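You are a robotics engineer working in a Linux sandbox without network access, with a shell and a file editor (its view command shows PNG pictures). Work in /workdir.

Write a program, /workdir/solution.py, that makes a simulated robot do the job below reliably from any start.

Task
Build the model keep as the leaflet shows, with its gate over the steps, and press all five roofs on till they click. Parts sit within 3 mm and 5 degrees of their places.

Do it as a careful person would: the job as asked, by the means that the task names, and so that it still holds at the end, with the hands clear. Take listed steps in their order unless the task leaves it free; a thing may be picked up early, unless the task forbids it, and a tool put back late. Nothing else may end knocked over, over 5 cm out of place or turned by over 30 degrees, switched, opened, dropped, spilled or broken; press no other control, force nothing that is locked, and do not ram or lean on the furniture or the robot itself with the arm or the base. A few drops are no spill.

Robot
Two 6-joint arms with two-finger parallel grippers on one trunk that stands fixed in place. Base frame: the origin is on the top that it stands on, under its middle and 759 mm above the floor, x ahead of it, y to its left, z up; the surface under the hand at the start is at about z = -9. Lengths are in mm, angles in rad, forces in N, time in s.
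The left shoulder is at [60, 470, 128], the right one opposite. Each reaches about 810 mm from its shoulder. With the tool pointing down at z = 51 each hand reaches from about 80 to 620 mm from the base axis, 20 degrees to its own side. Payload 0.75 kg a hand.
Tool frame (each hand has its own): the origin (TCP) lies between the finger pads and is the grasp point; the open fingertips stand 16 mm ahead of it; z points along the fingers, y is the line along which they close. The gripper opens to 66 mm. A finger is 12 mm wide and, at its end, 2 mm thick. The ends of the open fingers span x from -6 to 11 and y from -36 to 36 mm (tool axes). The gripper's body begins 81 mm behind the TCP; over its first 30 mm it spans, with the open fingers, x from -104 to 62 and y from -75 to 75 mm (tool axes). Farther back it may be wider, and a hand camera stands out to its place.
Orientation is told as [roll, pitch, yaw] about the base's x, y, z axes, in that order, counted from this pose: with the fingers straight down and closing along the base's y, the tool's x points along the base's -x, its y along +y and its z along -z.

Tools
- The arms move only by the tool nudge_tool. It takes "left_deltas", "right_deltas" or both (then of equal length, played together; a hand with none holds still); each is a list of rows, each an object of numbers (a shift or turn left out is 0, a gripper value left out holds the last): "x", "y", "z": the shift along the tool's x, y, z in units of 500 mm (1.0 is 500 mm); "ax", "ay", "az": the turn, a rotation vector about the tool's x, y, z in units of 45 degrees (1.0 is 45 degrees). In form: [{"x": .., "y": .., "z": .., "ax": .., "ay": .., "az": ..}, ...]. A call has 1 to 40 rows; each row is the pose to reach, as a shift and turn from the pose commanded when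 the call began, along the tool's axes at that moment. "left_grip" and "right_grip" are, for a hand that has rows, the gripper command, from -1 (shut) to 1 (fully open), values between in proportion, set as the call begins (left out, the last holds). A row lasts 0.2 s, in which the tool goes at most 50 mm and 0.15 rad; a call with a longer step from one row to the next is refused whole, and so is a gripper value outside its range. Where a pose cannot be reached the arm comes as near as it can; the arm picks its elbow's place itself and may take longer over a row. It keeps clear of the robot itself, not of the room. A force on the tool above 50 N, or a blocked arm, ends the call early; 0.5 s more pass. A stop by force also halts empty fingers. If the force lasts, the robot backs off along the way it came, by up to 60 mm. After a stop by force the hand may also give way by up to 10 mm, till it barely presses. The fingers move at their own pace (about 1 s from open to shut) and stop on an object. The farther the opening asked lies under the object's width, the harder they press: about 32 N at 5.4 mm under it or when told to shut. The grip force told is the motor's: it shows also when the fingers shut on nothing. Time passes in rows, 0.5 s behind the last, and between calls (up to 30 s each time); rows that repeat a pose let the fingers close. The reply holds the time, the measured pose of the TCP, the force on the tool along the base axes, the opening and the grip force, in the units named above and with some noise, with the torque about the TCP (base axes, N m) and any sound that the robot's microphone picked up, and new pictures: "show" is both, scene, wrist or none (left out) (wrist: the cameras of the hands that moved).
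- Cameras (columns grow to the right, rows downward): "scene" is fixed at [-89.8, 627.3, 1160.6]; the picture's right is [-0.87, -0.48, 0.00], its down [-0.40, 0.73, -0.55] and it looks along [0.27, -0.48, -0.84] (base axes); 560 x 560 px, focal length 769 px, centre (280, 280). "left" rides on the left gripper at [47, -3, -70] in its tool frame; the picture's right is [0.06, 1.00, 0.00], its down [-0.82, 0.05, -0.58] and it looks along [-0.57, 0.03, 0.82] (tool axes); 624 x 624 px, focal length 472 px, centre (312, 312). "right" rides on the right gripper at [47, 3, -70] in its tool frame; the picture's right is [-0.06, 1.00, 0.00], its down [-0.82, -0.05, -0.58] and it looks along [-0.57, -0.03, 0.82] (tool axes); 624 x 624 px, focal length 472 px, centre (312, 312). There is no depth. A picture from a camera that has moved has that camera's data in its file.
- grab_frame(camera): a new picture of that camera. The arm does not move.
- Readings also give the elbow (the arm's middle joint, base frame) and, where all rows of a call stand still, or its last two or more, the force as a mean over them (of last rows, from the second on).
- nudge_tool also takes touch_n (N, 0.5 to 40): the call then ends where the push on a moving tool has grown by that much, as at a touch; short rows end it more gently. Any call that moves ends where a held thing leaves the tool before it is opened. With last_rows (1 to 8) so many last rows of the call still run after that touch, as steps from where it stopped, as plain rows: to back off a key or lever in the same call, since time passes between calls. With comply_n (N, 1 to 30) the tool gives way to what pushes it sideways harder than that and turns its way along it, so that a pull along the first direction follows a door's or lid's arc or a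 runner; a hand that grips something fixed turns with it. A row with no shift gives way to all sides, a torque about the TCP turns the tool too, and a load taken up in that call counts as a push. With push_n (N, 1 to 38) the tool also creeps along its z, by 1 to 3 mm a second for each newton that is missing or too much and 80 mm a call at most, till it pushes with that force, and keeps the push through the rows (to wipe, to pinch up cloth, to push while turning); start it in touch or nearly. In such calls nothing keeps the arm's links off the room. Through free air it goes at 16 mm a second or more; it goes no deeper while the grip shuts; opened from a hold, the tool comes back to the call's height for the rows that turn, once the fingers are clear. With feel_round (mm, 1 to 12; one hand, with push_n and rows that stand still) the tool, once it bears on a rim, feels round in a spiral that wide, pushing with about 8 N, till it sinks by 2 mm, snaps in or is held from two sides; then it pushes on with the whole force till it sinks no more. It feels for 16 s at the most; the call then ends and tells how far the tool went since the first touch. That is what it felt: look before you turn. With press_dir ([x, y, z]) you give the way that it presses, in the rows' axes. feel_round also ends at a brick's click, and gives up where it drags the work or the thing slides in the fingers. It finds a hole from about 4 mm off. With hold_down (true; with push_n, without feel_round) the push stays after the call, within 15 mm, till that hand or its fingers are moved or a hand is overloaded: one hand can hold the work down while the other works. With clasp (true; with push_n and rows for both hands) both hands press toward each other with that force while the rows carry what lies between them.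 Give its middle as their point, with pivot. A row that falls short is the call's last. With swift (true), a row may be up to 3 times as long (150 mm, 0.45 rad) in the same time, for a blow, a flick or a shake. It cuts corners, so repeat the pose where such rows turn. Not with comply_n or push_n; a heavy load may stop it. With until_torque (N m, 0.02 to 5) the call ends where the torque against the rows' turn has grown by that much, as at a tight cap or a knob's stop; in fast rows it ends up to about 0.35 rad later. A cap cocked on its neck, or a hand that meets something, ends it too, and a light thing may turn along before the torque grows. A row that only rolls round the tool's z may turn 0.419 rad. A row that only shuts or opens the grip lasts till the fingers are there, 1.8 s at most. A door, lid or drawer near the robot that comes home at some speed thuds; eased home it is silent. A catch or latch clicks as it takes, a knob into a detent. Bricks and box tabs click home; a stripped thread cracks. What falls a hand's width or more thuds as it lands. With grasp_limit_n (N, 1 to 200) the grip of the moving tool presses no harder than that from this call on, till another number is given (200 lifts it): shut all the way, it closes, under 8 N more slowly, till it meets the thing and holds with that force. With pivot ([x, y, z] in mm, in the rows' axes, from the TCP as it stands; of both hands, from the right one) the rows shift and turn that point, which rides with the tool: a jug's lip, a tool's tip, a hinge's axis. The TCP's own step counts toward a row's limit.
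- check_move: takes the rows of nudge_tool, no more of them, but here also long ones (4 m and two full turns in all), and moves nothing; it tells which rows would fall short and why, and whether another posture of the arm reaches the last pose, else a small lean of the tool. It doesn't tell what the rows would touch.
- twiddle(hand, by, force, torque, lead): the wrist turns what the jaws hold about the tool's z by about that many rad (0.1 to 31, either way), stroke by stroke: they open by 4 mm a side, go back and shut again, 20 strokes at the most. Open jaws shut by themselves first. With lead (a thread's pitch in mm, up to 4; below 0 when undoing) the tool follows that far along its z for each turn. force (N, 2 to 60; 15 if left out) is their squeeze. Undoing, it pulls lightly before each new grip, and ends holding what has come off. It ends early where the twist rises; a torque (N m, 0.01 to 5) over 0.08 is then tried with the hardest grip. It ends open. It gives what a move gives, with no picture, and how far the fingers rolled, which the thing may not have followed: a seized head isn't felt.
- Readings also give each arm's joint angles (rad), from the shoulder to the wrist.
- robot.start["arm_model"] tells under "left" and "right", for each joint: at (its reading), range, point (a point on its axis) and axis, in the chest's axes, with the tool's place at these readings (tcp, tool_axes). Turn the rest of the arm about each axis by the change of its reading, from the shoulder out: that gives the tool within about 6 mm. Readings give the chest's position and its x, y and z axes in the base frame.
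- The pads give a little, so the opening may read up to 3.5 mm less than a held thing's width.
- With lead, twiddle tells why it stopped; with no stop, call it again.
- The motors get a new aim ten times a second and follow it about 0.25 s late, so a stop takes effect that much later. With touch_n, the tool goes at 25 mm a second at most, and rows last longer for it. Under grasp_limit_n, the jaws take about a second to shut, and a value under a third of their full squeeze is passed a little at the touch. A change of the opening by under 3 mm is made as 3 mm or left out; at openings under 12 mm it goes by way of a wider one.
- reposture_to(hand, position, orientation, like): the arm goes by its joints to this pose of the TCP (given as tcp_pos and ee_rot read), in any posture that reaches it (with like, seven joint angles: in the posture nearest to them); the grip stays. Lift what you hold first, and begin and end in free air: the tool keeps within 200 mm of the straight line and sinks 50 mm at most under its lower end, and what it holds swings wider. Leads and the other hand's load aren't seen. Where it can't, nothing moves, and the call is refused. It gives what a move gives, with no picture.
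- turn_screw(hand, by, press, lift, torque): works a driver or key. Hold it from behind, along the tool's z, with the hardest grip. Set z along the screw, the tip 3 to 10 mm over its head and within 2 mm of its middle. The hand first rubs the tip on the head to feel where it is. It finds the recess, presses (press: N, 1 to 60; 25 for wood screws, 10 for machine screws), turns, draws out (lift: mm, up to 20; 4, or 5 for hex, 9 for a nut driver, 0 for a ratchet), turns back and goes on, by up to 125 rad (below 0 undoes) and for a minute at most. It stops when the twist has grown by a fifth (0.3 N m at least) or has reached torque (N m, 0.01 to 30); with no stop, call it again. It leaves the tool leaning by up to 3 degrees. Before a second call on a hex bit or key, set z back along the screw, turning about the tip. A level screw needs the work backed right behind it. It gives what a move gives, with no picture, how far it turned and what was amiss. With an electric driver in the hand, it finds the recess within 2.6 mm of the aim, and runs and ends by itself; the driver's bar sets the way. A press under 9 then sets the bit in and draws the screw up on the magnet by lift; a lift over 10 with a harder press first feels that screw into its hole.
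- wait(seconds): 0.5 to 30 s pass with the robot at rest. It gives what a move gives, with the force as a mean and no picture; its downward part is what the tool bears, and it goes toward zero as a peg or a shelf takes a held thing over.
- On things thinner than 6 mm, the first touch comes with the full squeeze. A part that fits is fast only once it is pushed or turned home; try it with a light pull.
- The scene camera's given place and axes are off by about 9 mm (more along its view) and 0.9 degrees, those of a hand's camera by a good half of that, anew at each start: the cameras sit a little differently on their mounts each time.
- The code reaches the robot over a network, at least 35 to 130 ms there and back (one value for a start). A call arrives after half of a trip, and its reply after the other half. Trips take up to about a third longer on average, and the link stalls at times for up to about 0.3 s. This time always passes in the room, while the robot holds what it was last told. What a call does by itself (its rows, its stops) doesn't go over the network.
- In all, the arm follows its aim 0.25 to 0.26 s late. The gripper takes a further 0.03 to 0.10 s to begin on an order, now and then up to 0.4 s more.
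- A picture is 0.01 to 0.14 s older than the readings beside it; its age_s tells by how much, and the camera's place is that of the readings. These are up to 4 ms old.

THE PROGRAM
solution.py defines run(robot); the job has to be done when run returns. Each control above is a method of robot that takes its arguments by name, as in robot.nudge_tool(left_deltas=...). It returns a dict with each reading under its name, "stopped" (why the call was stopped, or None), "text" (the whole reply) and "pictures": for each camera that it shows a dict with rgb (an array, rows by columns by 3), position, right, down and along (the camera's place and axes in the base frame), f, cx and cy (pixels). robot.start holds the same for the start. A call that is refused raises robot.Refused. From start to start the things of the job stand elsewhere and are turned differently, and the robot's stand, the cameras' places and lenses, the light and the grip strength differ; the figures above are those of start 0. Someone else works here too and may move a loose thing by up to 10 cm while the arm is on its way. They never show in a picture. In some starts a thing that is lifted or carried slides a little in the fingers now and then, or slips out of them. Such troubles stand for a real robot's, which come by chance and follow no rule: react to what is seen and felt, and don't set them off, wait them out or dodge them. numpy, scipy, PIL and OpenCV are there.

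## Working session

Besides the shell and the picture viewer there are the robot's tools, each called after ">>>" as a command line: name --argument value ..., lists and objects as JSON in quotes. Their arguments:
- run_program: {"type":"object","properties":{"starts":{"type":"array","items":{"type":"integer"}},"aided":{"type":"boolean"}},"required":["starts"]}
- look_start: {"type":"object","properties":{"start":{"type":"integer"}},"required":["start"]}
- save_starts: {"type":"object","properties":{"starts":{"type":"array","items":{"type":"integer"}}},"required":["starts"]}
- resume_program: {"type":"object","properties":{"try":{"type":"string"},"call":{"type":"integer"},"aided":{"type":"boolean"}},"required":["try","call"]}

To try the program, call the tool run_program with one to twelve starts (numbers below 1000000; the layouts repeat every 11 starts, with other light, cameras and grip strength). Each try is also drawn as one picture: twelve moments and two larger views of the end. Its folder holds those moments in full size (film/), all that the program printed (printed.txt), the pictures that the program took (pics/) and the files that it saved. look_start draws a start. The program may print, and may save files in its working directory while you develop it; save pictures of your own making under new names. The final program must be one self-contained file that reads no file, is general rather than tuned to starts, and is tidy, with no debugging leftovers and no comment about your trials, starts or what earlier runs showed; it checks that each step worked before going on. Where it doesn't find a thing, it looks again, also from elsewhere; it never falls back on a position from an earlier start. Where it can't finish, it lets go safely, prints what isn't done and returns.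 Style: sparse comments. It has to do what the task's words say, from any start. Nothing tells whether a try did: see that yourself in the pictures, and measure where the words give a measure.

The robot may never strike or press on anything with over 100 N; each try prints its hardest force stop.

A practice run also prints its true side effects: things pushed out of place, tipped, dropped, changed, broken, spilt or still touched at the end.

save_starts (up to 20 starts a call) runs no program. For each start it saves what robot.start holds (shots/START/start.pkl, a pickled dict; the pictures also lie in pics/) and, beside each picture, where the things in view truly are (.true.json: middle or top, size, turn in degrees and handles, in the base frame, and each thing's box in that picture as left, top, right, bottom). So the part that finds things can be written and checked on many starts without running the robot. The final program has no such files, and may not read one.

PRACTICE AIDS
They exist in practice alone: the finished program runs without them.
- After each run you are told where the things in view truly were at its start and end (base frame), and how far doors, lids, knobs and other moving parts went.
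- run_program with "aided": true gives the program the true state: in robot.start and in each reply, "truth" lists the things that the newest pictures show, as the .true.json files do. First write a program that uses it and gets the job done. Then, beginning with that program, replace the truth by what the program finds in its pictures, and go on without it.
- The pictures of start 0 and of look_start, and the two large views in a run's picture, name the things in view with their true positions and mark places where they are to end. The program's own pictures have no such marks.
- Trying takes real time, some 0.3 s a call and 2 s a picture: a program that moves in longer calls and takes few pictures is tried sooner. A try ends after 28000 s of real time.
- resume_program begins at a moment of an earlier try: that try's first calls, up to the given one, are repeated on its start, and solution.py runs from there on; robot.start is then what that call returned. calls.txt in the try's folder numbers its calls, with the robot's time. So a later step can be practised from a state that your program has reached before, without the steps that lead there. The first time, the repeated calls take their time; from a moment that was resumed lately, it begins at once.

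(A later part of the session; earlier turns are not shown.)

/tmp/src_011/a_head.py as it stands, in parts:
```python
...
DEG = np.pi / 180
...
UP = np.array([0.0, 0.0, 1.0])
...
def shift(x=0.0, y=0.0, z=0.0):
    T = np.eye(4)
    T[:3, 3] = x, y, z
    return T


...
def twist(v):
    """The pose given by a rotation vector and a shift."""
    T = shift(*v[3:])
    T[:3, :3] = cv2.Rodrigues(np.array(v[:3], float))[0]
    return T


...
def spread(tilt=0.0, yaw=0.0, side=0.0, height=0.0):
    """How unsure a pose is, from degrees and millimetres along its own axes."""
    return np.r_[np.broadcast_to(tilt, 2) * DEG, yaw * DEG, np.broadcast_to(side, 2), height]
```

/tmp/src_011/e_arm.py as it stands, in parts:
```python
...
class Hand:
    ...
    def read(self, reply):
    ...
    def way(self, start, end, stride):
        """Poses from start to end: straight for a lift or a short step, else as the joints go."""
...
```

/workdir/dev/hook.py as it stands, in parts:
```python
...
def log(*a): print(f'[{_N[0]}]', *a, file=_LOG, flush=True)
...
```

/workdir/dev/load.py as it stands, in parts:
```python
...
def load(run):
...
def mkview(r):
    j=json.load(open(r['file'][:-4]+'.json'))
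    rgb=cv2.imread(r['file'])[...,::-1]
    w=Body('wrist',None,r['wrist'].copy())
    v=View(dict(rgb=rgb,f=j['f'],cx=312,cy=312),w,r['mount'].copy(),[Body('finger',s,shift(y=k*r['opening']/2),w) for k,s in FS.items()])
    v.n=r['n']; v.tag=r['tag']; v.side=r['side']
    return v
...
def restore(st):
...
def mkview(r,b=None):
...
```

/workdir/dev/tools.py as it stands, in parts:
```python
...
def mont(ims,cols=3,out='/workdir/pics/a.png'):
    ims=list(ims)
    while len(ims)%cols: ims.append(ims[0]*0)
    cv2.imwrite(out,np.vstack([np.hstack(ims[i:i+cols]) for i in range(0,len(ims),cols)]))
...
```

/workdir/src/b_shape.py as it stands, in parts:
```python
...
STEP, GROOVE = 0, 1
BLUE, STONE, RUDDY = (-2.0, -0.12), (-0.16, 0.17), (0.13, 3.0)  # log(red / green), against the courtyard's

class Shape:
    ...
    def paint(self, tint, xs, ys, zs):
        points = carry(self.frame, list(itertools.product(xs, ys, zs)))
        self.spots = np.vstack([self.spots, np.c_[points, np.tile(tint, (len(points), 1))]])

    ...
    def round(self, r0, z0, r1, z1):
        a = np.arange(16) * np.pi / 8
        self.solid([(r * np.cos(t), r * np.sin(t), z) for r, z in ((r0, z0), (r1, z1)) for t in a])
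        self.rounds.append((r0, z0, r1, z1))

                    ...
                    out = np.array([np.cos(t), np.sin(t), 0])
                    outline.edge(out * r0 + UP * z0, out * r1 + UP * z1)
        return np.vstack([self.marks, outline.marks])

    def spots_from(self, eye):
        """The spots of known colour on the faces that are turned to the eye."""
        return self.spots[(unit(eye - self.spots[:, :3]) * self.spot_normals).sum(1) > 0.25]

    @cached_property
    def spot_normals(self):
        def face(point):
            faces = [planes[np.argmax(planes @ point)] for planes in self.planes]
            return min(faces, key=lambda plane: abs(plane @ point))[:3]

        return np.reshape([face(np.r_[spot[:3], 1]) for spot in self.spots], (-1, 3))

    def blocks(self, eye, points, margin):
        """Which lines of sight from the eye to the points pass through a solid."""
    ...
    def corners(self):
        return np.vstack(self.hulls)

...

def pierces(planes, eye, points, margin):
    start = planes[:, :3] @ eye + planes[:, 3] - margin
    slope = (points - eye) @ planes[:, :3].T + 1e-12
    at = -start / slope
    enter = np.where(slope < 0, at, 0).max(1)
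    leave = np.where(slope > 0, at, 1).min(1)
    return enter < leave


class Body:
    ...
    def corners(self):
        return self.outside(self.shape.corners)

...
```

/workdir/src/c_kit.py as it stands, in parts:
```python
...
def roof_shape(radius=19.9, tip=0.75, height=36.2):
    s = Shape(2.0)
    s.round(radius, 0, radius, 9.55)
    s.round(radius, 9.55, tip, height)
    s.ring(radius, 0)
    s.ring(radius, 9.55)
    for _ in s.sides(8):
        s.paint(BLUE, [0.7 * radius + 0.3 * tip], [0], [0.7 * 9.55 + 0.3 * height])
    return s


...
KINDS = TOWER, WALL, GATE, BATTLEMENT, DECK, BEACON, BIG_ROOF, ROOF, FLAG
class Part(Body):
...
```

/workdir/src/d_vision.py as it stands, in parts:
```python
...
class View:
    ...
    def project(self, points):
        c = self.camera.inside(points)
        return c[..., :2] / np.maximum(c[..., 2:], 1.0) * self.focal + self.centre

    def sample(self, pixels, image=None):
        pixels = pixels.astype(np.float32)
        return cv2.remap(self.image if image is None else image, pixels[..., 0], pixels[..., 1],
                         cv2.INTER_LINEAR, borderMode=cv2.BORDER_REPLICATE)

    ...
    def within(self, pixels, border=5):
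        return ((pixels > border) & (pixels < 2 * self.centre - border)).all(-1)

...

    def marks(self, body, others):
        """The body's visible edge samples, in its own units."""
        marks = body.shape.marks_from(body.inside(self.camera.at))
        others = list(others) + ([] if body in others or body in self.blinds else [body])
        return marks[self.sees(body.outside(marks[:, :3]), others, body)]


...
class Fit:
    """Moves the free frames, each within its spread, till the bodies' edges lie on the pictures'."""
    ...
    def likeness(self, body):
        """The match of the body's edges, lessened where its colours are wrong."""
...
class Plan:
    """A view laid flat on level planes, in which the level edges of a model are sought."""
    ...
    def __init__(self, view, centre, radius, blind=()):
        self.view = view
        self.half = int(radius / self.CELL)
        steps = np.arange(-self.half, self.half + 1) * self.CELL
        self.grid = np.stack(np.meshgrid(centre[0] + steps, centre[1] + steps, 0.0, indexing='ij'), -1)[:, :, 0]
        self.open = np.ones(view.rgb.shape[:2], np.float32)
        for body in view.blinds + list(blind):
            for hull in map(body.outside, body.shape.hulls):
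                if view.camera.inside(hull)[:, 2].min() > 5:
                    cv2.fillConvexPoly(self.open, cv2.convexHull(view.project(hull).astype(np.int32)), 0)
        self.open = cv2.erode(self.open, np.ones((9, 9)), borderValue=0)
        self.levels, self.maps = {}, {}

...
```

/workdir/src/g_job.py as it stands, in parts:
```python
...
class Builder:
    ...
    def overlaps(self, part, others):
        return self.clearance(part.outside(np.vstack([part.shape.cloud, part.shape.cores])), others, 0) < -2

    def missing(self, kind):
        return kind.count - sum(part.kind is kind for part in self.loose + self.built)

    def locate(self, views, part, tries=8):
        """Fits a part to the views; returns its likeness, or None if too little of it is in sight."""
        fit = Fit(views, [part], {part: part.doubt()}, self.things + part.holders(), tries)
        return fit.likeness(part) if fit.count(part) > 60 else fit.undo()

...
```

View /workdir/pics/a.png

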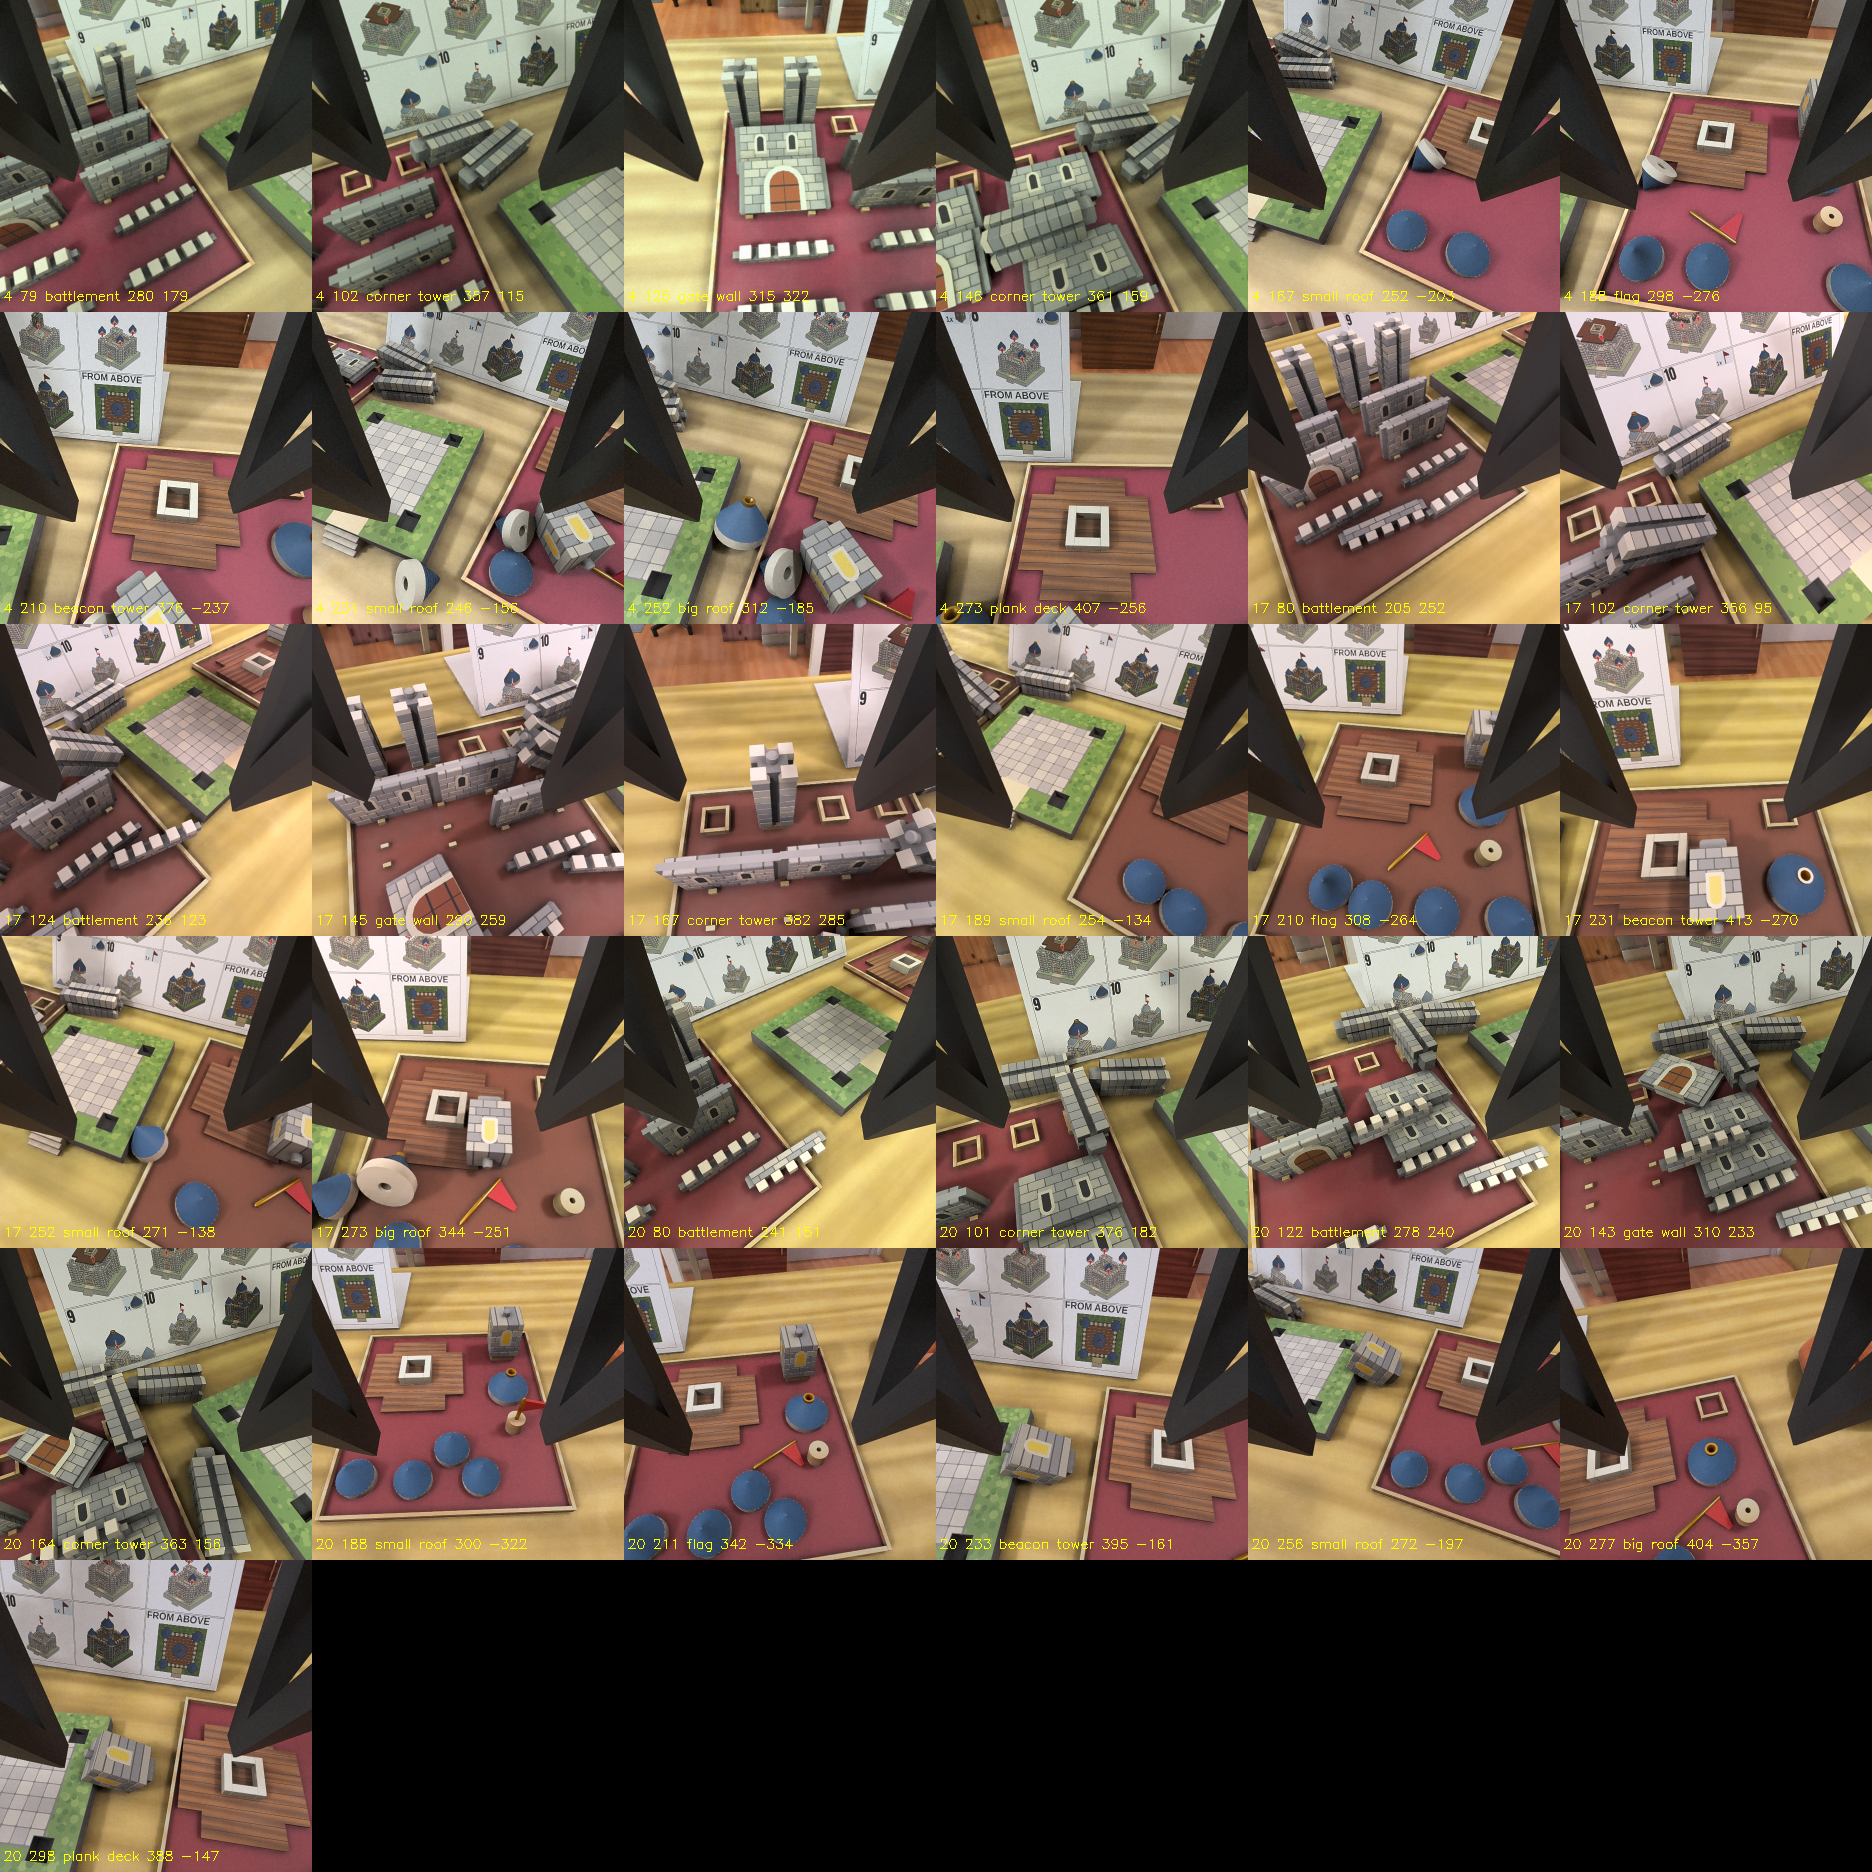

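```bash
cd /workdir && cat > dev/fall.py <<'E'
exec(open('/workdir/dev/load.py').read())
import time
def cases():
    for run in ('012_start4','012_start17','012_start20'):
        R=load('/workdir/runs/'+run); D=[r for r in R if r['tag'].startswith('drop')]
        for k in range(0,len(D),6): yield run[9:]+'/'+str(D[k+2]['n']),D[k:k+6]
def setup(rs):
    b=restore(rs[-1]['state']); vs=[mkview(r) for r in rs]
    t=rs[0]['tag'].split(); c=np.array([float(t[-3]),float(t[-2]),b.floor]); kind={k.name:k for k in KINDS}[' '.join(t[1:-3])]
    truth={}
    for r in rs:
        for x in r['truth'] or []: truth[(x['name'],)+tuple(np.round(np.array(x['centre'])/3))]=x
    return b,vs,c,kind,list(truth.values())
E
cat > /tmp/t3.py <<'E'
exec(open('/workdir/dev/fall.py').read())
def relief(views,centre,radius,zs):
    steps=np.arange(-radius,radius+1,1.0)
    grid=np.stack(np.meshgrid(centre[0]+steps,centre[1]+steps,0.0,indexing='ij'),-1)[:,:,0]
    logs=[np.log(v.image[...,1]+20) for v in views]
    opens=[Plan(v,centre,1).open for v in views]
    vol=[];cols=[]
    for z in zs:
        S=0;Q=0;N=0;C=0
        for v,l,o in zip(views,logs,opens):
            px=v.project(grid+UP*z); f=v.sample(px,l); m=(v.sample(px,o)>0.5)&v.within(px)
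            f=f-cv2.GaussianBlur(f,(0,0),2.0); f=m*f/np.sqrt(cv2.GaussianBlur(f*f,(0,0),2.0)+0.012**2)
            S=S+f;Q=Q+f*f;N=N+m;C=C+v.sample(px)*m[...,None]
        vol.append(cv2.GaussianBlur((S*S-Q)/np.maximum(N*(N-1),12),(0,0),2.5)); cols.append(C/np.maximum(N,1)[...,None])
    return np.array(vol),np.array(cols)
ims=[]
for name,rs in cases():
    if name not in sys.argv[1:]: continue
    b,vs,c,kind,truth=setup(rs); t=time.time(); zs=b.floor+np.arange(-6,90,1.5)
    vol,cols=relief(vs,c,125,zs); k=vol.argmax(0); s=vol.max(0); print(name,time.time()-t)
    col=np.take_along_axis(cols,k[None,...,None],0)[0]
    h=cv2.applyColorMap((k*4).astype(np.uint8),cv2.COLORMAP_TURBO)*np.clip((s[...,None]-0.15)*4,0,1)
    ims+=[cv2.resize(x[::-1,::-1].astype(np.uint8),(375,375)) for x in (col[...,::-1],h)]
mont(ims,4)
E
OMP_NUM_THREADS=1 python3 /tmp/t3.py 4/102 4/252 17/145 20/122 17/273 20/80
```

```text
4/102 2.4226691722869873
4/252 2.420046329498291
17/145 2.2105257511138916
17/273 2.310589551925659
20/80 2.1716442108154297
20/122 2.2063140869140625
```

View /workdir/pics/a.png

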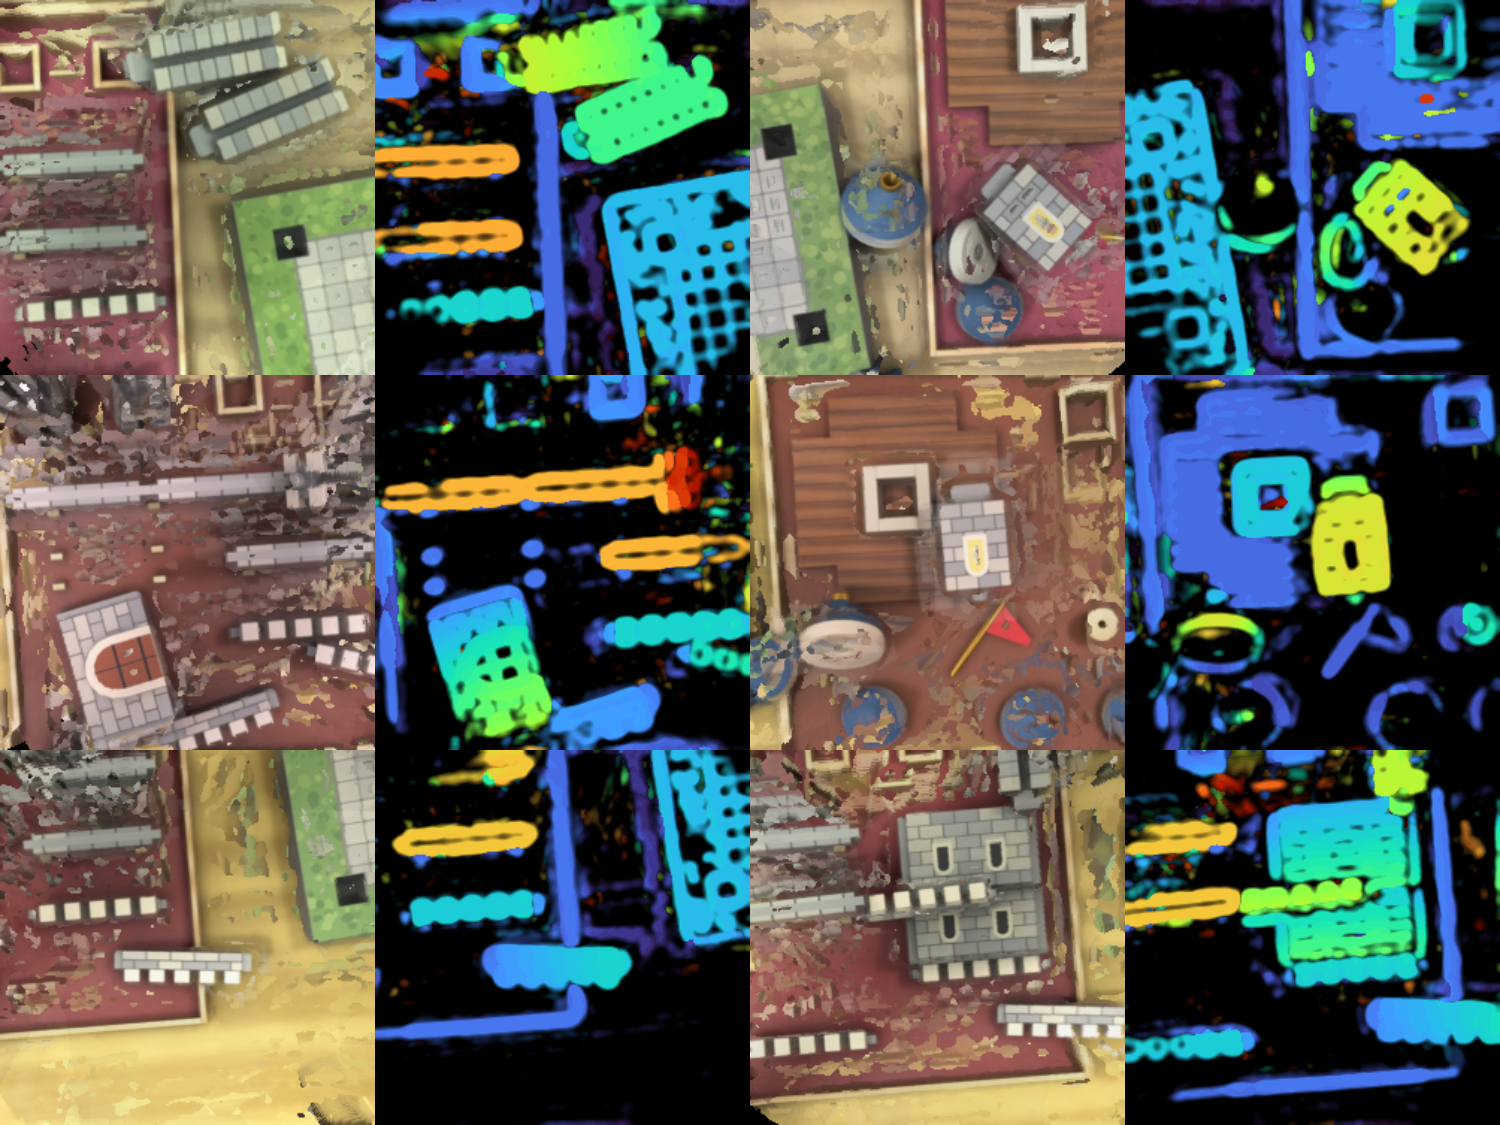

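```bash
cd /workdir && python3 - <<'E'
s=open('src/b_shape.py').read()
old=s[s.index('    @cached_property\n    def cloud'):s.index('def pierces')]
new='''    def scatter(self, gap):
        """Points spread over the solids' faces, with their normals."""
        rows = []
        for hull in map(ConvexHull, self.hulls):
            for triangle, plane in zip(hull.points[hull.simplices], hull.equations):
                n = int(2 * np.ptp(triangle, axis=0).max() / gap) + 1
                points = np.array([(i, j, n - i - j) for i in range(n + 1) for j in range(n + 1 - i)]) @ triangle / n
                rows.append(np.c_[points, np.tile(plane[:3], (len(points), 1))])
        rows = np.random.default_rng(0).permutation(np.vstack(rows))
        return rows[np.sort(np.unique(rows[:, :3] // gap, axis=0, return_index=True)[1])]

    @cached_property
    def cloud(self):
        return np.vstack([self.corners, self.scatter(4 * self.pitch)[:, :3]])

    @cached_property
    def skin(self):
        """Points on the outside, their normals, and the number of the nearest spot's tint."""
        rows = self.scatter(1.5 * self.pitch)
        for planes in self.planes:
            rows = rows[((rows[:, :3] + 0.3 * rows[:, 3:]) @ planes[:, :3].T + planes[:, 3]).max(1) > 0.1]
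        nearest = np.linalg.norm(rows[:, None, :3] - self.spots[:, :3], axis=2).argmin(1)
        return rows[:, :3], rows[:, 3:], np.array([TINTS.index(tuple(spot[3:])) for spot in self.spots])[nearest]


'''
s=s.replace(old,new)
s=s.replace("BLUE, STONE, RUDDY = (","TINTS = BLUE, STONE, RUDDY = (")
open('src/b_shape.py','w').write(s)
s=open('src/d_vision.py').read()
old=s[s.index("        self.open = np.ones(view.rgb"):s.index("        self.levels, self.maps")]
s=s.replace(old,"        self.open = view.opening(blind)\n")
s=s.replace('''    def marks(self, body, others):''','''    def opening(self, blind=()):
        """A picture that is 1 where neither the hands nor these bodies are in the way."""
        mask = np.ones(self.rgb.shape[:2], np.float32)
        for body in self.blinds + list(blind):
            for hull in map(body.outside, body.shape.hulls):
                if self.camera.inside(hull)[:, 2].min() > 5:
                    cv2.fillConvexPoly(mask, cv2.convexHull(self.project(hull).astype(np.int32)), 0)
        return cv2.erode(mask, np.ones((9, 9)), borderValue=0)

    def marks(self, body, others):''')
s+='''

class Relief:
    """For each cell of the space over a spot: how well the views agree on a surface there, and on its tint."""

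    CELL = 1.25

    def __init__(self, views, centre, radius, height):
        self.corner = centre - [radius, radius, 0]
        self.grid = np.stack(np.mgrid[:2 * radius:self.CELL, :2 * radius:self.CELL, :1], -1)[:, :, 0] + self.corner
        self.views = views
        levels = np.stack([self.level(z) for z in np.arange(0, height, self.CELL)], 2)
        self.agreement, self.tints = levels[..., 0], levels[..., 1:]
        tops = self.grid + self.agreement.argmax(2)[..., None] * self.CELL * UP
        self.tops = tops[cv2.erode(self.agreement.max(2), np.ones((5, 5))) > 0.3]

    @cached_property
    def layers(self):
        layers = []
        for view in self.views:
            tint = np.log((view.image[..., 0] + 6) / (view.image[..., 1] + 6)) - view.cast
            image = np.dstack([np.log(view.image[..., 1] + 20)] + [(tint > low) & (tint < high) for low, high in TINTS])
            layers.append((view, image, view.opening()))
        return layers

    def level(self, z):
        total = squares = count = tints = 0
        for view, image, mask in self.layers:
            pixels = view.project(self.grid + UP * z)
            flat, seen = view.sample(pixels, image), view.sample(pixels, mask)
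            detail = flat[..., 0] - cv2.GaussianBlur(flat[..., 0], (0, 0), 1.6)
            detail *= seen / np.sqrt(cv2.GaussianBlur(detail ** 2, (0, 0), 1.6) + 0.012 ** 2)
            total, squares, count = total + detail, squares + detail ** 2, count + seen
            tints = tints + flat[..., 1:] * seen[..., None]
        agreement = cv2.GaussianBlur((total ** 2 - squares) / np.maximum(count * (count - 1), 9), (0, 0), 1.6)
        return np.dstack([agreement, tints / np.maximum(count, 3)[..., None]])

    def cells(self, points):
        cells = ((points - self.corner.astype(np.float32)) / self.CELL + 0.5).astype(np.int32)
        return np.ravel_multi_index(np.moveaxis(cells, -1, 0), self.agreement.shape, mode='clip')

    def erase(self, body):
        low, high = (np.unravel_index(self.cells(p), self.agreement.shape)
                     for p in (body.corners.min(0) - 4, body.corners.max(0) + 4))
        box = tuple(slice(a, b + 1) for a, b in zip(low, high))
        points = body.inside(np.stack(np.mgrid[box], -1) * self.CELL + self.corner).astype(np.float32)
        for planes in body.shape.planes:
            inside = (points @ planes[:, :3].T + planes[:, 3]).max(-1) < 2.5
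            self.agreement[box][inside] = self.tints[box][inside] = 0

    def guesses(self, shape, scale, count):
        """Poses, turned any way, at which the shape's upper side lies on surfaces of its colours."""
        random = np.random.default_rng(0)
        points, normals, tint = shape.skin
        middle = points.mean(0) * scale
        points, normals = (points * scale - middle).astype(np.float32), normals.astype(np.float32)
        merit = np.array([0.3, 1, 1], np.float32) * self.agreement[..., None] + np.float32([0.9, 0.5, 0.3]) * self.tints ** 2
        merit = (merit - 0.55).reshape(-1, 3)

        def score(R, at, some):
            R = R.as_matrix().astype(np.float32)
            cells = self.cells(points[:some] @ R.transpose(0, 2, 1) + at[:, None].astype(np.float32))
            return (merit[cells, tint[:some]] * np.clip(R[:, 2] @ normals[:some].T - 0.2, 0, 1)).sum(1)

        seeds = np.argwhere((merit[:, np.unique(tint)].max(1) > 0.25).reshape(self.agreement.shape))
        if not len(seeds):
            return []
        R = Rotation.random(40000, random)
        anchor = np.argmax(R.as_matrix()[:, 2] @ normals[:60].T + random.random((len(R), 60)), 1)
        at = random.choice(seeds, len(R)) * self.CELL + self.corner - R.apply(points[anchor])
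        for kept, some, steps in ((1500, 120, [4] * 12), (400, 300, np.geomspace(4, 1.5, 40)), (150, 600, np.geomspace(3, 0.5, 50))):
            best = score(R, at, some)
            order = np.argsort(-best)[:kept]
            R, at, best = R[order], at[order], best[order]
            for step in steps:
                change = random.normal(size=(kept, 6)) * step * (random.random((kept, 6)) < 0.5)
                new_R, new_at = R * Rotation.from_rotvec(change[:, :3] / 25), at + R.apply(change[:, 3:])
                new = score(new_R, new_at, some)
                better = new > best
                R[better], at[better], best[better] = new_R[better], new_at[better], new[better]
        poses = []
        self.dbg = []
        for k in np.argsort(-best):
            pose = twist(np.r_[R[k].as_rotvec(), at[k]]) @ shift(*-middle)
            if best[k] > 0 and all(np.linalg.norm((pose - other)[:3, 2:] * [25, 1]) > 8 for other in poses):
                poses.append(pose); self.dbg.append(best[k])
        return poses[:count]
'''
open('src/d_vision.py','w').write(s)
s=open('src/c_kit.py').read()
s=s.replace('''        s.paint(BLUE, [0.7 * radius + 0.3 * tip], [0], [0.7 * 9.55 + 0.3 * height])
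''','''        s.paint(BLUE, [0.7 * radius + 0.3 * tip], [0], [0.7 * 9.55 + 0.3 * height])
        s.paint(STONE, [0.7 * radius], [0], [0])
''')
open('src/c_kit.py','w').write(s)
E
cat > /tmp/t4.py <<'E'
exec(open('/workdir/dev/fall.py').read())
K={k.name:k for k in KINDS}; ims=[]
for name,rs in cases():
    if name not in sys.argv[1:]: continue
    b,vs,c,kind,truth=setup(rs); t=time.time()
    for p in list(b.loose):
        l=b.locate(vs,p)
        if l is not None and l<0.6: b.loose.remove(p); print('  gone',p.name,p.at,round(l,2))
    t1=time.time(); rel=Relief(vs,c-[0,0,6],125,95); t2=time.time()
    for x in b.things: rel.erase(x)
    print(name,kind.name,c,'%.1f %.1f %.1f'%(t1-t,t2-t1,time.time()-t2),[(x['name'],x['centre'],x['tilt']) for x in truth if x['tilt']>5 and np.abs(x['centre']-c)[:2].max()<125])
    for k in KINDS:
        if not b.missing(k): continue
        t=time.time(); G=rel.guesses(k.shape,b.scale,8); t1=time.time(); out=[]
        for T,s in zip(G,rel.dbg):
            p=Part(k,T,b.scale); fit=Fit(vs,[p],{p:spread(5,5 if k.turns else 0,3,3)},b.things,16); fit=Fit(vs,[p],{p:spread(2,2 if k.turns else 0,1.5,1.5)},b.things,8); l=fit.likeness(p)
            out.append('%.0f:%.2f %s %.0f'%(s,l,((p.corners.max(0)+p.corners.min(0))/2).round().astype(int),np.arccos(p.pose[2,2])/DEG))
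        print('   ',k.name,'%.1f %.1f'%(t1-t,time.time()-t1),' | '.join(out))
E
OMP_NUM_THREADS=1 python3 /tmp/t4.py 4/102 4/252 17/145
```

```text
  gone battlement [276.46 187.1    2.36] 0.34
  gone corner tower [439.66 161.43  16.17] 0.15
4/102 corner tower [357.   115.     1.55] 0.8 1.3 0.1 [('corner tower', [411.0, 57.0, 16.0], 90), ('corner tower', [451.0, 99.0, 24.0], 100)]
    corner tower 0.9 1.8 51:0.20 [531  17 -18] 94 | 51:0.27 [536  16 -20] 97 | 50:0.24 [520  12 -14] 91 | 48:0.19 [529  14 -15] 92 | 48:0.26 [547   9 -13] 89 | 47:0.75 [448 103  23] 100 | 47:0.23 [543  -4  -7] 86 | 47:0.21 [519   2 -22] 100
    battlement 0.7 1.3 44:0.22 [532 149   3] 87 | 44:0.29 [542   4   1] 97 | 43:0.23 [520 155   9] 84 | 43:0.24 [413  52  29] 95 | 43:0.21 [529   5  -3] 67 | 43:0.26 [532  12  -5] 117 | 43:0.39 [403  56  28] 90 | 43:0.23 [511 170   2] 94
  gone window wall [371.23 194.89   1.97] 0.36
  gone window wall [366.88 325.29   2.27] 0.51
  gone window wall [321.88 192.56   1.97] 0.29
  gone corner tower [439.45 162.88  16.17] 0.2
  gone small roof [ 245.96 -209.73    2.15] 0.1
4/252 big roof [ 312.   -185.      1.55] 0.4 1.3 0.1 [('beacon tower', [293.0, -253.0, 28.0], 84), ('model flag', [286.0, -303.0, 17.0], 90)]
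    corner tower 0.7 1.3 65:0.12 [498 -99 -17] 80 | 65:0.11 [489 -95 -27] 93 | 65:0.12 [490 -99 -25] 89 | 65:0.13 [491 -99 -36] 88 | 65:0.11 [ 493 -101  -45] 87 | 65:0.13 [ 490 -101  -39] 98 | 64:0.13 [493 -99 -25] 88 | 64:0.12 [488 -95 -45] 84
    window wall 0.7 1.1 77:0.25 [485 -97 -13] 91 | 75:0.19 [492 -99  -8] 89 | 72:0.22 [ 483 -115  -10] 95 | 71:0.21 [ 484 -117  -12] 100 | 70:0.17 [ 483 -114   -8] 84 | 70:0.16 [ 483 -112   -4] 82 | 70:0.16 [ 489 -104  -13] 106 | 70:0.23 [ 480 -109   -6] 83
    gate wall 0.6 1.1 27:0.06 [ 484 -112  -32] 26 | 27:0.09 [ 490 -106  -34] 7 | 27:0.06 [480 -99 -34] 3 | 27:0.07 [ 491 -105  -56] 35 | 27:0.09 [ 491 -105  -50] 35 | 27:0.14 [ 489 -105  -21] 29 | 27:0.11 [ 477 -101  -32] 20 | 26:0.10 [481 -99 -32] 29
    battlement 0.6 0.9 39:0.16 [ 491 -101   -5] 90 | 38:0.18 [481 -98 -10] 92 | 38:0.13 [ 496 -102  -36] 61 | 38:0.16 [488 -86  -2] 105 | 38:0.15 [ 492 -103  -21] 63 | 38:0.15 [ 483 -104   -8] 63 | 38:0.16 [ 483 -115   -9] 90 | 38:0.13 [ 478 -102   -7] 91
    beacon tower 0.7 1.2 50:0.15 [ 484 -109  -33] 108 | 50:0.12 [ 476 -102  -34] 110 | 50:0.13 [473 -95 -37] 115 | 50:0.14 [477 -93 -43] 108 | 50:0.15 [490 -98 -26] 86 | 50:0.12 [ 469 -102  -34] 114 | 50:0.14 [477 -96 -32] 94 | 50:0.15 [470 -99 -38] 89
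    big roof 0.6 0.9 93:0.20 [465 -97 -19] 171 | 90:0.17 [ 462 -109  -22] 177 | 87:0.17 [ 463 -111  -21] 179 | 84:0.16 [457 -99 -18] 172 | 83:0.21 [ 467 -121  -17] 167 | 81:0.24 [ 461 -134  -23] 173 | 81:0.29 [ 461 -139  -18] 176 | 78:0.32 [ 469 -141  -15] 169
    small roof 0.6 0.8 60:0.20 [458 -99 -19] 172 | 58:0.14 [ 467 -101  -23] 174 | 57:0.19 [ 457 -103  -16] 171 | 52:0.18 [ 459 -116  -18] 171 | 51:0.17 [ 455 -128  -18] 174 | 50:0.15 [ 459 -103  -30] 178 | 50:0.13 [ 465 -107  -33] 174 | 50:0.24 [ 458 -141  -22] 175
    flag 0.7 1.2 34:0.40 [ 215 -203    8] 90 | 30:0.50 [ 352 -177   -7] 90 | 29:0.51 [ 363 -176   -7] 90 | 29:0.43 [ 348 -174   -7] 91 | 29:0.51 [ 377 -176   -7] 90 | 29:0.48 [ 343 -178   -7] 90 | 28:0.50 [ 349 -176   -7] 90 | 28:0.50 [ 383 -175   -7] 90
  gone window wall [336.83 312.06  -2.46] 0.53
  gone window wall [344.95 187.43  -2.27] 0.31
  gone battlement [238.31 306.78  -1.55] 0.11
  gone corner tower [412.9  158.9   11.81] 0.23
17/145 gate wall [290.   259.    -3.96] 0.8 1.3 0.1 [('corner tower', [354.0, 141.0, 38.0], 51), ('gate wall', [227.0, 304.0, 15.0], 92), ('battlement', [188.0, 243.0, 1.0], 90)]
    corner tower 0.7 1.5 55:0.16 [297 437 -20] 95 | 54:0.16 [306 432 -15] 94 | 53:0.15 [286 430 -13] 88 | 52:0.18 [284 420 -17] 96 | 52:0.19 [294 419 -12] 89 | 50:0.17 [317 426 -11] 88 | 48:0.15 [111 186 -16] 91 | 47:0.18 [287 430   0] 88
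    window wall 0.7 1.1 109:0.33 [290 432  -7] 91 | 105:0.32 [298 426   2] 87 | 105:0.30 [291 434  -5] 90 | 103:0.31 [285 425   0] 91 | 100:0.34 [308 429   2] 88 | 98:0.16 [295 427  -4] 94 | 98:0.29 [290 425   2] 86 | 96:0.33 [281 425   2] 88
    gate wall 0.7 1.1 70:0.19 [115 181  -2] 88 | 61:0.22 [112 191  -7] 79 | 56:0.02 [136 192  -9] 98 | 55:0.06 [296 425   3] 88 | 55:0.18 [118 181   0] 77 | 51:0.08 [305 429   0] 85 | 48:0.17 [302 430 -27] 12 | 47:0.11 [297 429 -31] 3
    battlement 0.7 1.0 66:0.20 [304 435  -7] 95 | 64:0.30 [299 429  -2] 94 | 63:0.21 [297 433  -8] 97 | 61:0.22 [298 421  -2] 87 | 59:0.22 [301 424   1] 90 | 58:0.20 [295 433  -7] 94 | 58:0.18 [291 429  -2] 98 | 57:0.17 [296 421  -1] 94
```

```bash
cd /workdir && python3 - <<'E'
s=open('src/d_vision.py').read()
s=s.replace("""        self.agreement, self.tints = levels[..., 0], levels[..., 1:]
""","""        levels[[0, -1]] = levels[:, [0, -1]] = levels[:, :, [0, -1]] = 0
        self.agreement, self.tints = levels[..., 0], levels[..., 1:]
""")
open('src/d_vision.py','w').write(s)
E
cat > /tmp/t4.py <<'E'
exec(open('/workdir/dev/fall.py').read())
K={k.name:k for k in KINDS}; ims=[]; b=None
for name,rs in cases():
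    if not name.startswith(sys.argv[1]+'/'): continue
    b0,vs,c,kind,truth=setup(rs); t=time.time()
    if b is None:
        b=b0; L=[]
        for p in b.loose:
            if not b.overlaps(p,L): L.append(p)
        b.loose=L
    else:
        for p in prev:
            if not any(q.kind is p.kind and np.linalg.norm(q.at-p.at)<8 for q in b0.loose): b.loose=[q for q in b.loose if not(q.kind is p.kind and np.linalg.norm(q.at-p.at)<8)]
    prev=list(restore(rs[-1]['state']).loose)
    print(name,kind.name,[(x['name'][:6],np.int32(x['centre']).tolist(),x['tilt']) for x in truth if x['tilt']>5 and np.abs(x['centre']-c)[:2].max()<125])
    for p in list(b.loose):
        if np.hypot(*(p.at-c)[:2])>125: continue
        l=b.locate(vs,p)
        if l is not None and l<0.55: b.loose.remove(p); print('  gone',p.name,p.at.round(),round(l,2))
    rel=Relief(vs,c-[0,0,6],125,95)
    for x in b.things: rel.erase(x)
    for rep in range(4):
        C=[]
        for k in KINDS:
            if not b.missing(k): continue
            G=rel.guesses(k.shape,b.scale,8)
            for i,(T,s) in enumerate(zip(G,rel.dbg)):
                p=Part(k,T,b.scale); fit=Fit(vs,[p],{p:spread(5,5 if k.turns else 0,3,3)},b.things,16); fit=Fit(vs,[p],{p:spread(2,2 if k.turns else 0,1.5,1.5)},b.things,8); l=fit.likeness(p)
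                C.append((l,p,'%s#%d %.0f:%.2f %s %.0f'%(k.name[:5],i,s,l,((p.corners.max(0)+p.corners.min(0))/2).round().astype(int).tolist(),np.arccos(p.pose[2,2])/DEG)))
        C.sort(key=lambda c:-c[0]); print('   ',' | '.join(c[2] for c in C[:2]))
        if not C or C[0][0]<0.62: break
        b.loose.append(C[0][1]); rel.erase(C[0][1])
E
(OMP_NUM_THREADS=1 python3 /tmp/t4.py 4 > /tmp/o4.txt &  OMP_NUM_THREADS=1 python3 /tmp/t4.py 17 > /tmp/o17.txt; wait); cat /tmp/o4.txt /tmp/o17.txt | tr -d ",'"
```

```text
4/79 battlement []
  gone battlement [276. 191.   2.] 0.4
    battl#7 21:0.34 [179 161 1] 101 | battl#5 21:0.33 [266 112 1] 99
4/102 corner tower [(corner [411 57 16] 90) (corner [451 99 24] 100)]
  gone corner tower [440. 161.  16.] 0.15
    corne#4 45:0.80 [409 60 16] 90 | corne#5 43:0.80 [409 60 16] 90
    corne#0 50:0.78 [448 103 23] 100 | corne#3 42:0.78 [448 103 23] 100
    battl#3 20:0.34 [333 116 -1] 108 | battl#0 22:0.34 [330 116 -1] 108
4/125 gate wall [(gate w [341 317 20] 75) (window [391 325 23] 61)]
  gone window wall [372. 325.   3.] 0.29
    battl#7 35:0.55 [385 327 23] 58 | windo#3 48:0.54 [386 327 23] 118
4/146 corner tower [(corner [354 217 29] 90) (corner [411 57 16] 90) (corner [455 96 24] 100) (window [308 191 21] 71) (window [401 196 18] 86)]
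  gone window wall [373. 191.   1.] 0.3
  gone window wall [327. 193.   0.] 0.33
    corne#7 36:0.82 [350 217 29] 90 | windo#1 66:0.79 [304 191 21] 71
    windo#4 52:0.87 [304 191 21] 71 | windo#3 54:0.84 [397 197 18] 86
    windo#2 52:0.85 [397 197 18] 86 | windo#0 65:0.84 [397 197 18] 86
    gate #7 17:0.36 [382 121 -20] 2 | battl#0 24:0.33 [340 113 7] 74
4/167 small roof []
    small#0 29:0.36 [231 -159 -15] 167 | small#3 24:0.34 [243 -159 -13] 166
4/188 flag [(model  [301 -285 5] 90)]
    small#2 16:0.86 [338 -203 23] 125 | flag#6 37:0.62 [204 -308 -12] 89
    flag#0 40:0.61 [205 -286 -11] 94 | flag#2 39:0.53 [205 -271 -6] 90
4/210 beacon tower [(beacon [290 -253 28] 84) (model  [275 -302 19] 90)]
  gone small roof [ 341. -206.   22.] 0.01
    beaco#0 36:0.81 [288 -254 28] 84 | beaco#1 27:0.81 [288 -254 28] 84
    flag#7 31:0.68 [492 -245 -6] 90 | flag#2 36:0.62 [497 -225 1] 87
    battl#6 22:0.34 [346 -168 2] 102 | battl#3 23:0.33 [374 -167 2] 102
4/231 small roof [(beacon [293 -253 28] 84)]
  gone small roof [ 239. -217.    2.] 0.21
    small#1 35:0.80 [231 -219 22] 1 | small#4 31:0.79 [231 -219 22] 0
    windo#5 15:0.46 [238 -133 -27] 21 | small#0 29:0.40 [222 -165 -13] 159
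4/252 big roof [(beacon [293 -253 28] 84) (model  [286 -303 17] 90)]
    big r#1 27:0.87 [299 -149 23] 32 | big r#6 23:0.87 [299 -149 23] 32
    battl#7 12:0.43 [359 -170 -1] 171 | small#1 27:0.42 [232 -158 -15] 167
4/273 plank deck [(beacon [293 -253 28] 84) (model  [287 -303 17] 90)]
  gone flag [ 490. -213.    9.] 0.51
    plank#1 30:0.84 [406 -255 13] 0 | plank#0 37:0.84 [406 -255 13] 0
    flag#4 40:0.56 [498 -217 -2] 89 | flag#3 41:0.56 [496 -227 -2] 88
17/80 battlement [(battle [216 268 1] 90)]
    battl#0 46:0.80 [208 270 3] 92 | battl#5 27:0.80 [208 270 3] 92
    
17/102 corner tower [(corner [354 141 38] 51) (corner [459 75 10] 93)]
  gone window wall [345. 185.  -2.] 0.29
  gone corner tower [412. 158.  11.] 0.13
    corne#2 39:0.78 [455 83 12] 93 | corne#5 36:0.78 [455 83 12] 93
    corne#0 20:0.81 [348 145 41] 51 | corne#4 14:0.60 [348 138 32] 129
    windo#4 16:0.38 [288 108 -25] 176 | windo#0 21:0.37 [294 108 -26] 3
17/124 battlement [(corner [354 141 38] 51) (battle [227 129 11] 6)]
    battl#7 24:0.37 [224 130 18] 87 | battl#3 27:0.36 [258 106 -4] 102
17/145 gate wall [(corner [354 141 38] 51) (gate w [227 304 15] 92) (battle [188 243 1] 90)]
  gone window wall [337. 312.  -2.] 0.53
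  gone battlement [239. 307.  -3.] 0.1
  gone battlement [215. 269.   6.] 0.08
    windo#3 26:0.81 [342 236 26] 0 | windo#6 24:0.81 [342 236 26] 0
    battl#3 25:0.77 [181 245 3] 89 | battl#0 33:0.76 [181 245 3] 88
    gate #0 23:0.42 [335 334 26] 0 | gate #7 17:0.42 [335 334 26] 0
17/167 corner tower []
    windo#2 17:0.85 [336 333 26] 0 | windo#3 16:0.75 [336 333 26] 180
    gate #7 16:0.37 [389 400 -20] 16 | gate #1 19:0.36 [447 194 -24] 7
17/189 small roof []
    small#1 37:0.88 [244 -208 17] 1 | small#4 34:0.87 [244 -208 17] 1
    battl#0 39:0.40 [327 -136 -5] 107 | battl#2 37:0.39 [331 -135 -5] 107
17/210 flag [(model  [286 -292 -3] 90)]
    flag#2 39:0.64 [196 -230 -10] 90 | flag#4 39:0.63 [198 -233 -10] 90
    battl#4 19:0.44 [263 -142 1] 96 | battl#7 18:0.40 [243 -153 3] 123
17/231 beacon tower [(beacon [358 -281 23] 90)]
    beaco#6 30:0.83 [359 -276 25] 90 | beaco#5 30:0.83 [359 -276 25] 90
    battl#2 32:0.39 [488 -217 -3] 99 | battl#5 30:0.37 [488 -230 -3] 99
17/252 small roof []
  gone flag [ 196. -199.    2.] 0.17
    small#0 37:0.90 [274 -135 13] 26 | small#3 34:0.90 [274 -135 13] 26
    flag#4 34:0.56 [190 -182 -10] 91 | flag#0 35:0.54 [357 -152 4] 90
17/273 big roof [(beacon [357 -280 23] 90) (model  [284 -292 -3] 90)]
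    big r#0 8:0.85 [298 -187 23] 115 | flag#4 29:0.61 [422 -140 -18] 89
    flag#5 28:0.62 [418 -139 -17] 89 | flag#2 29:0.60 [426 -138 -18] 90
```

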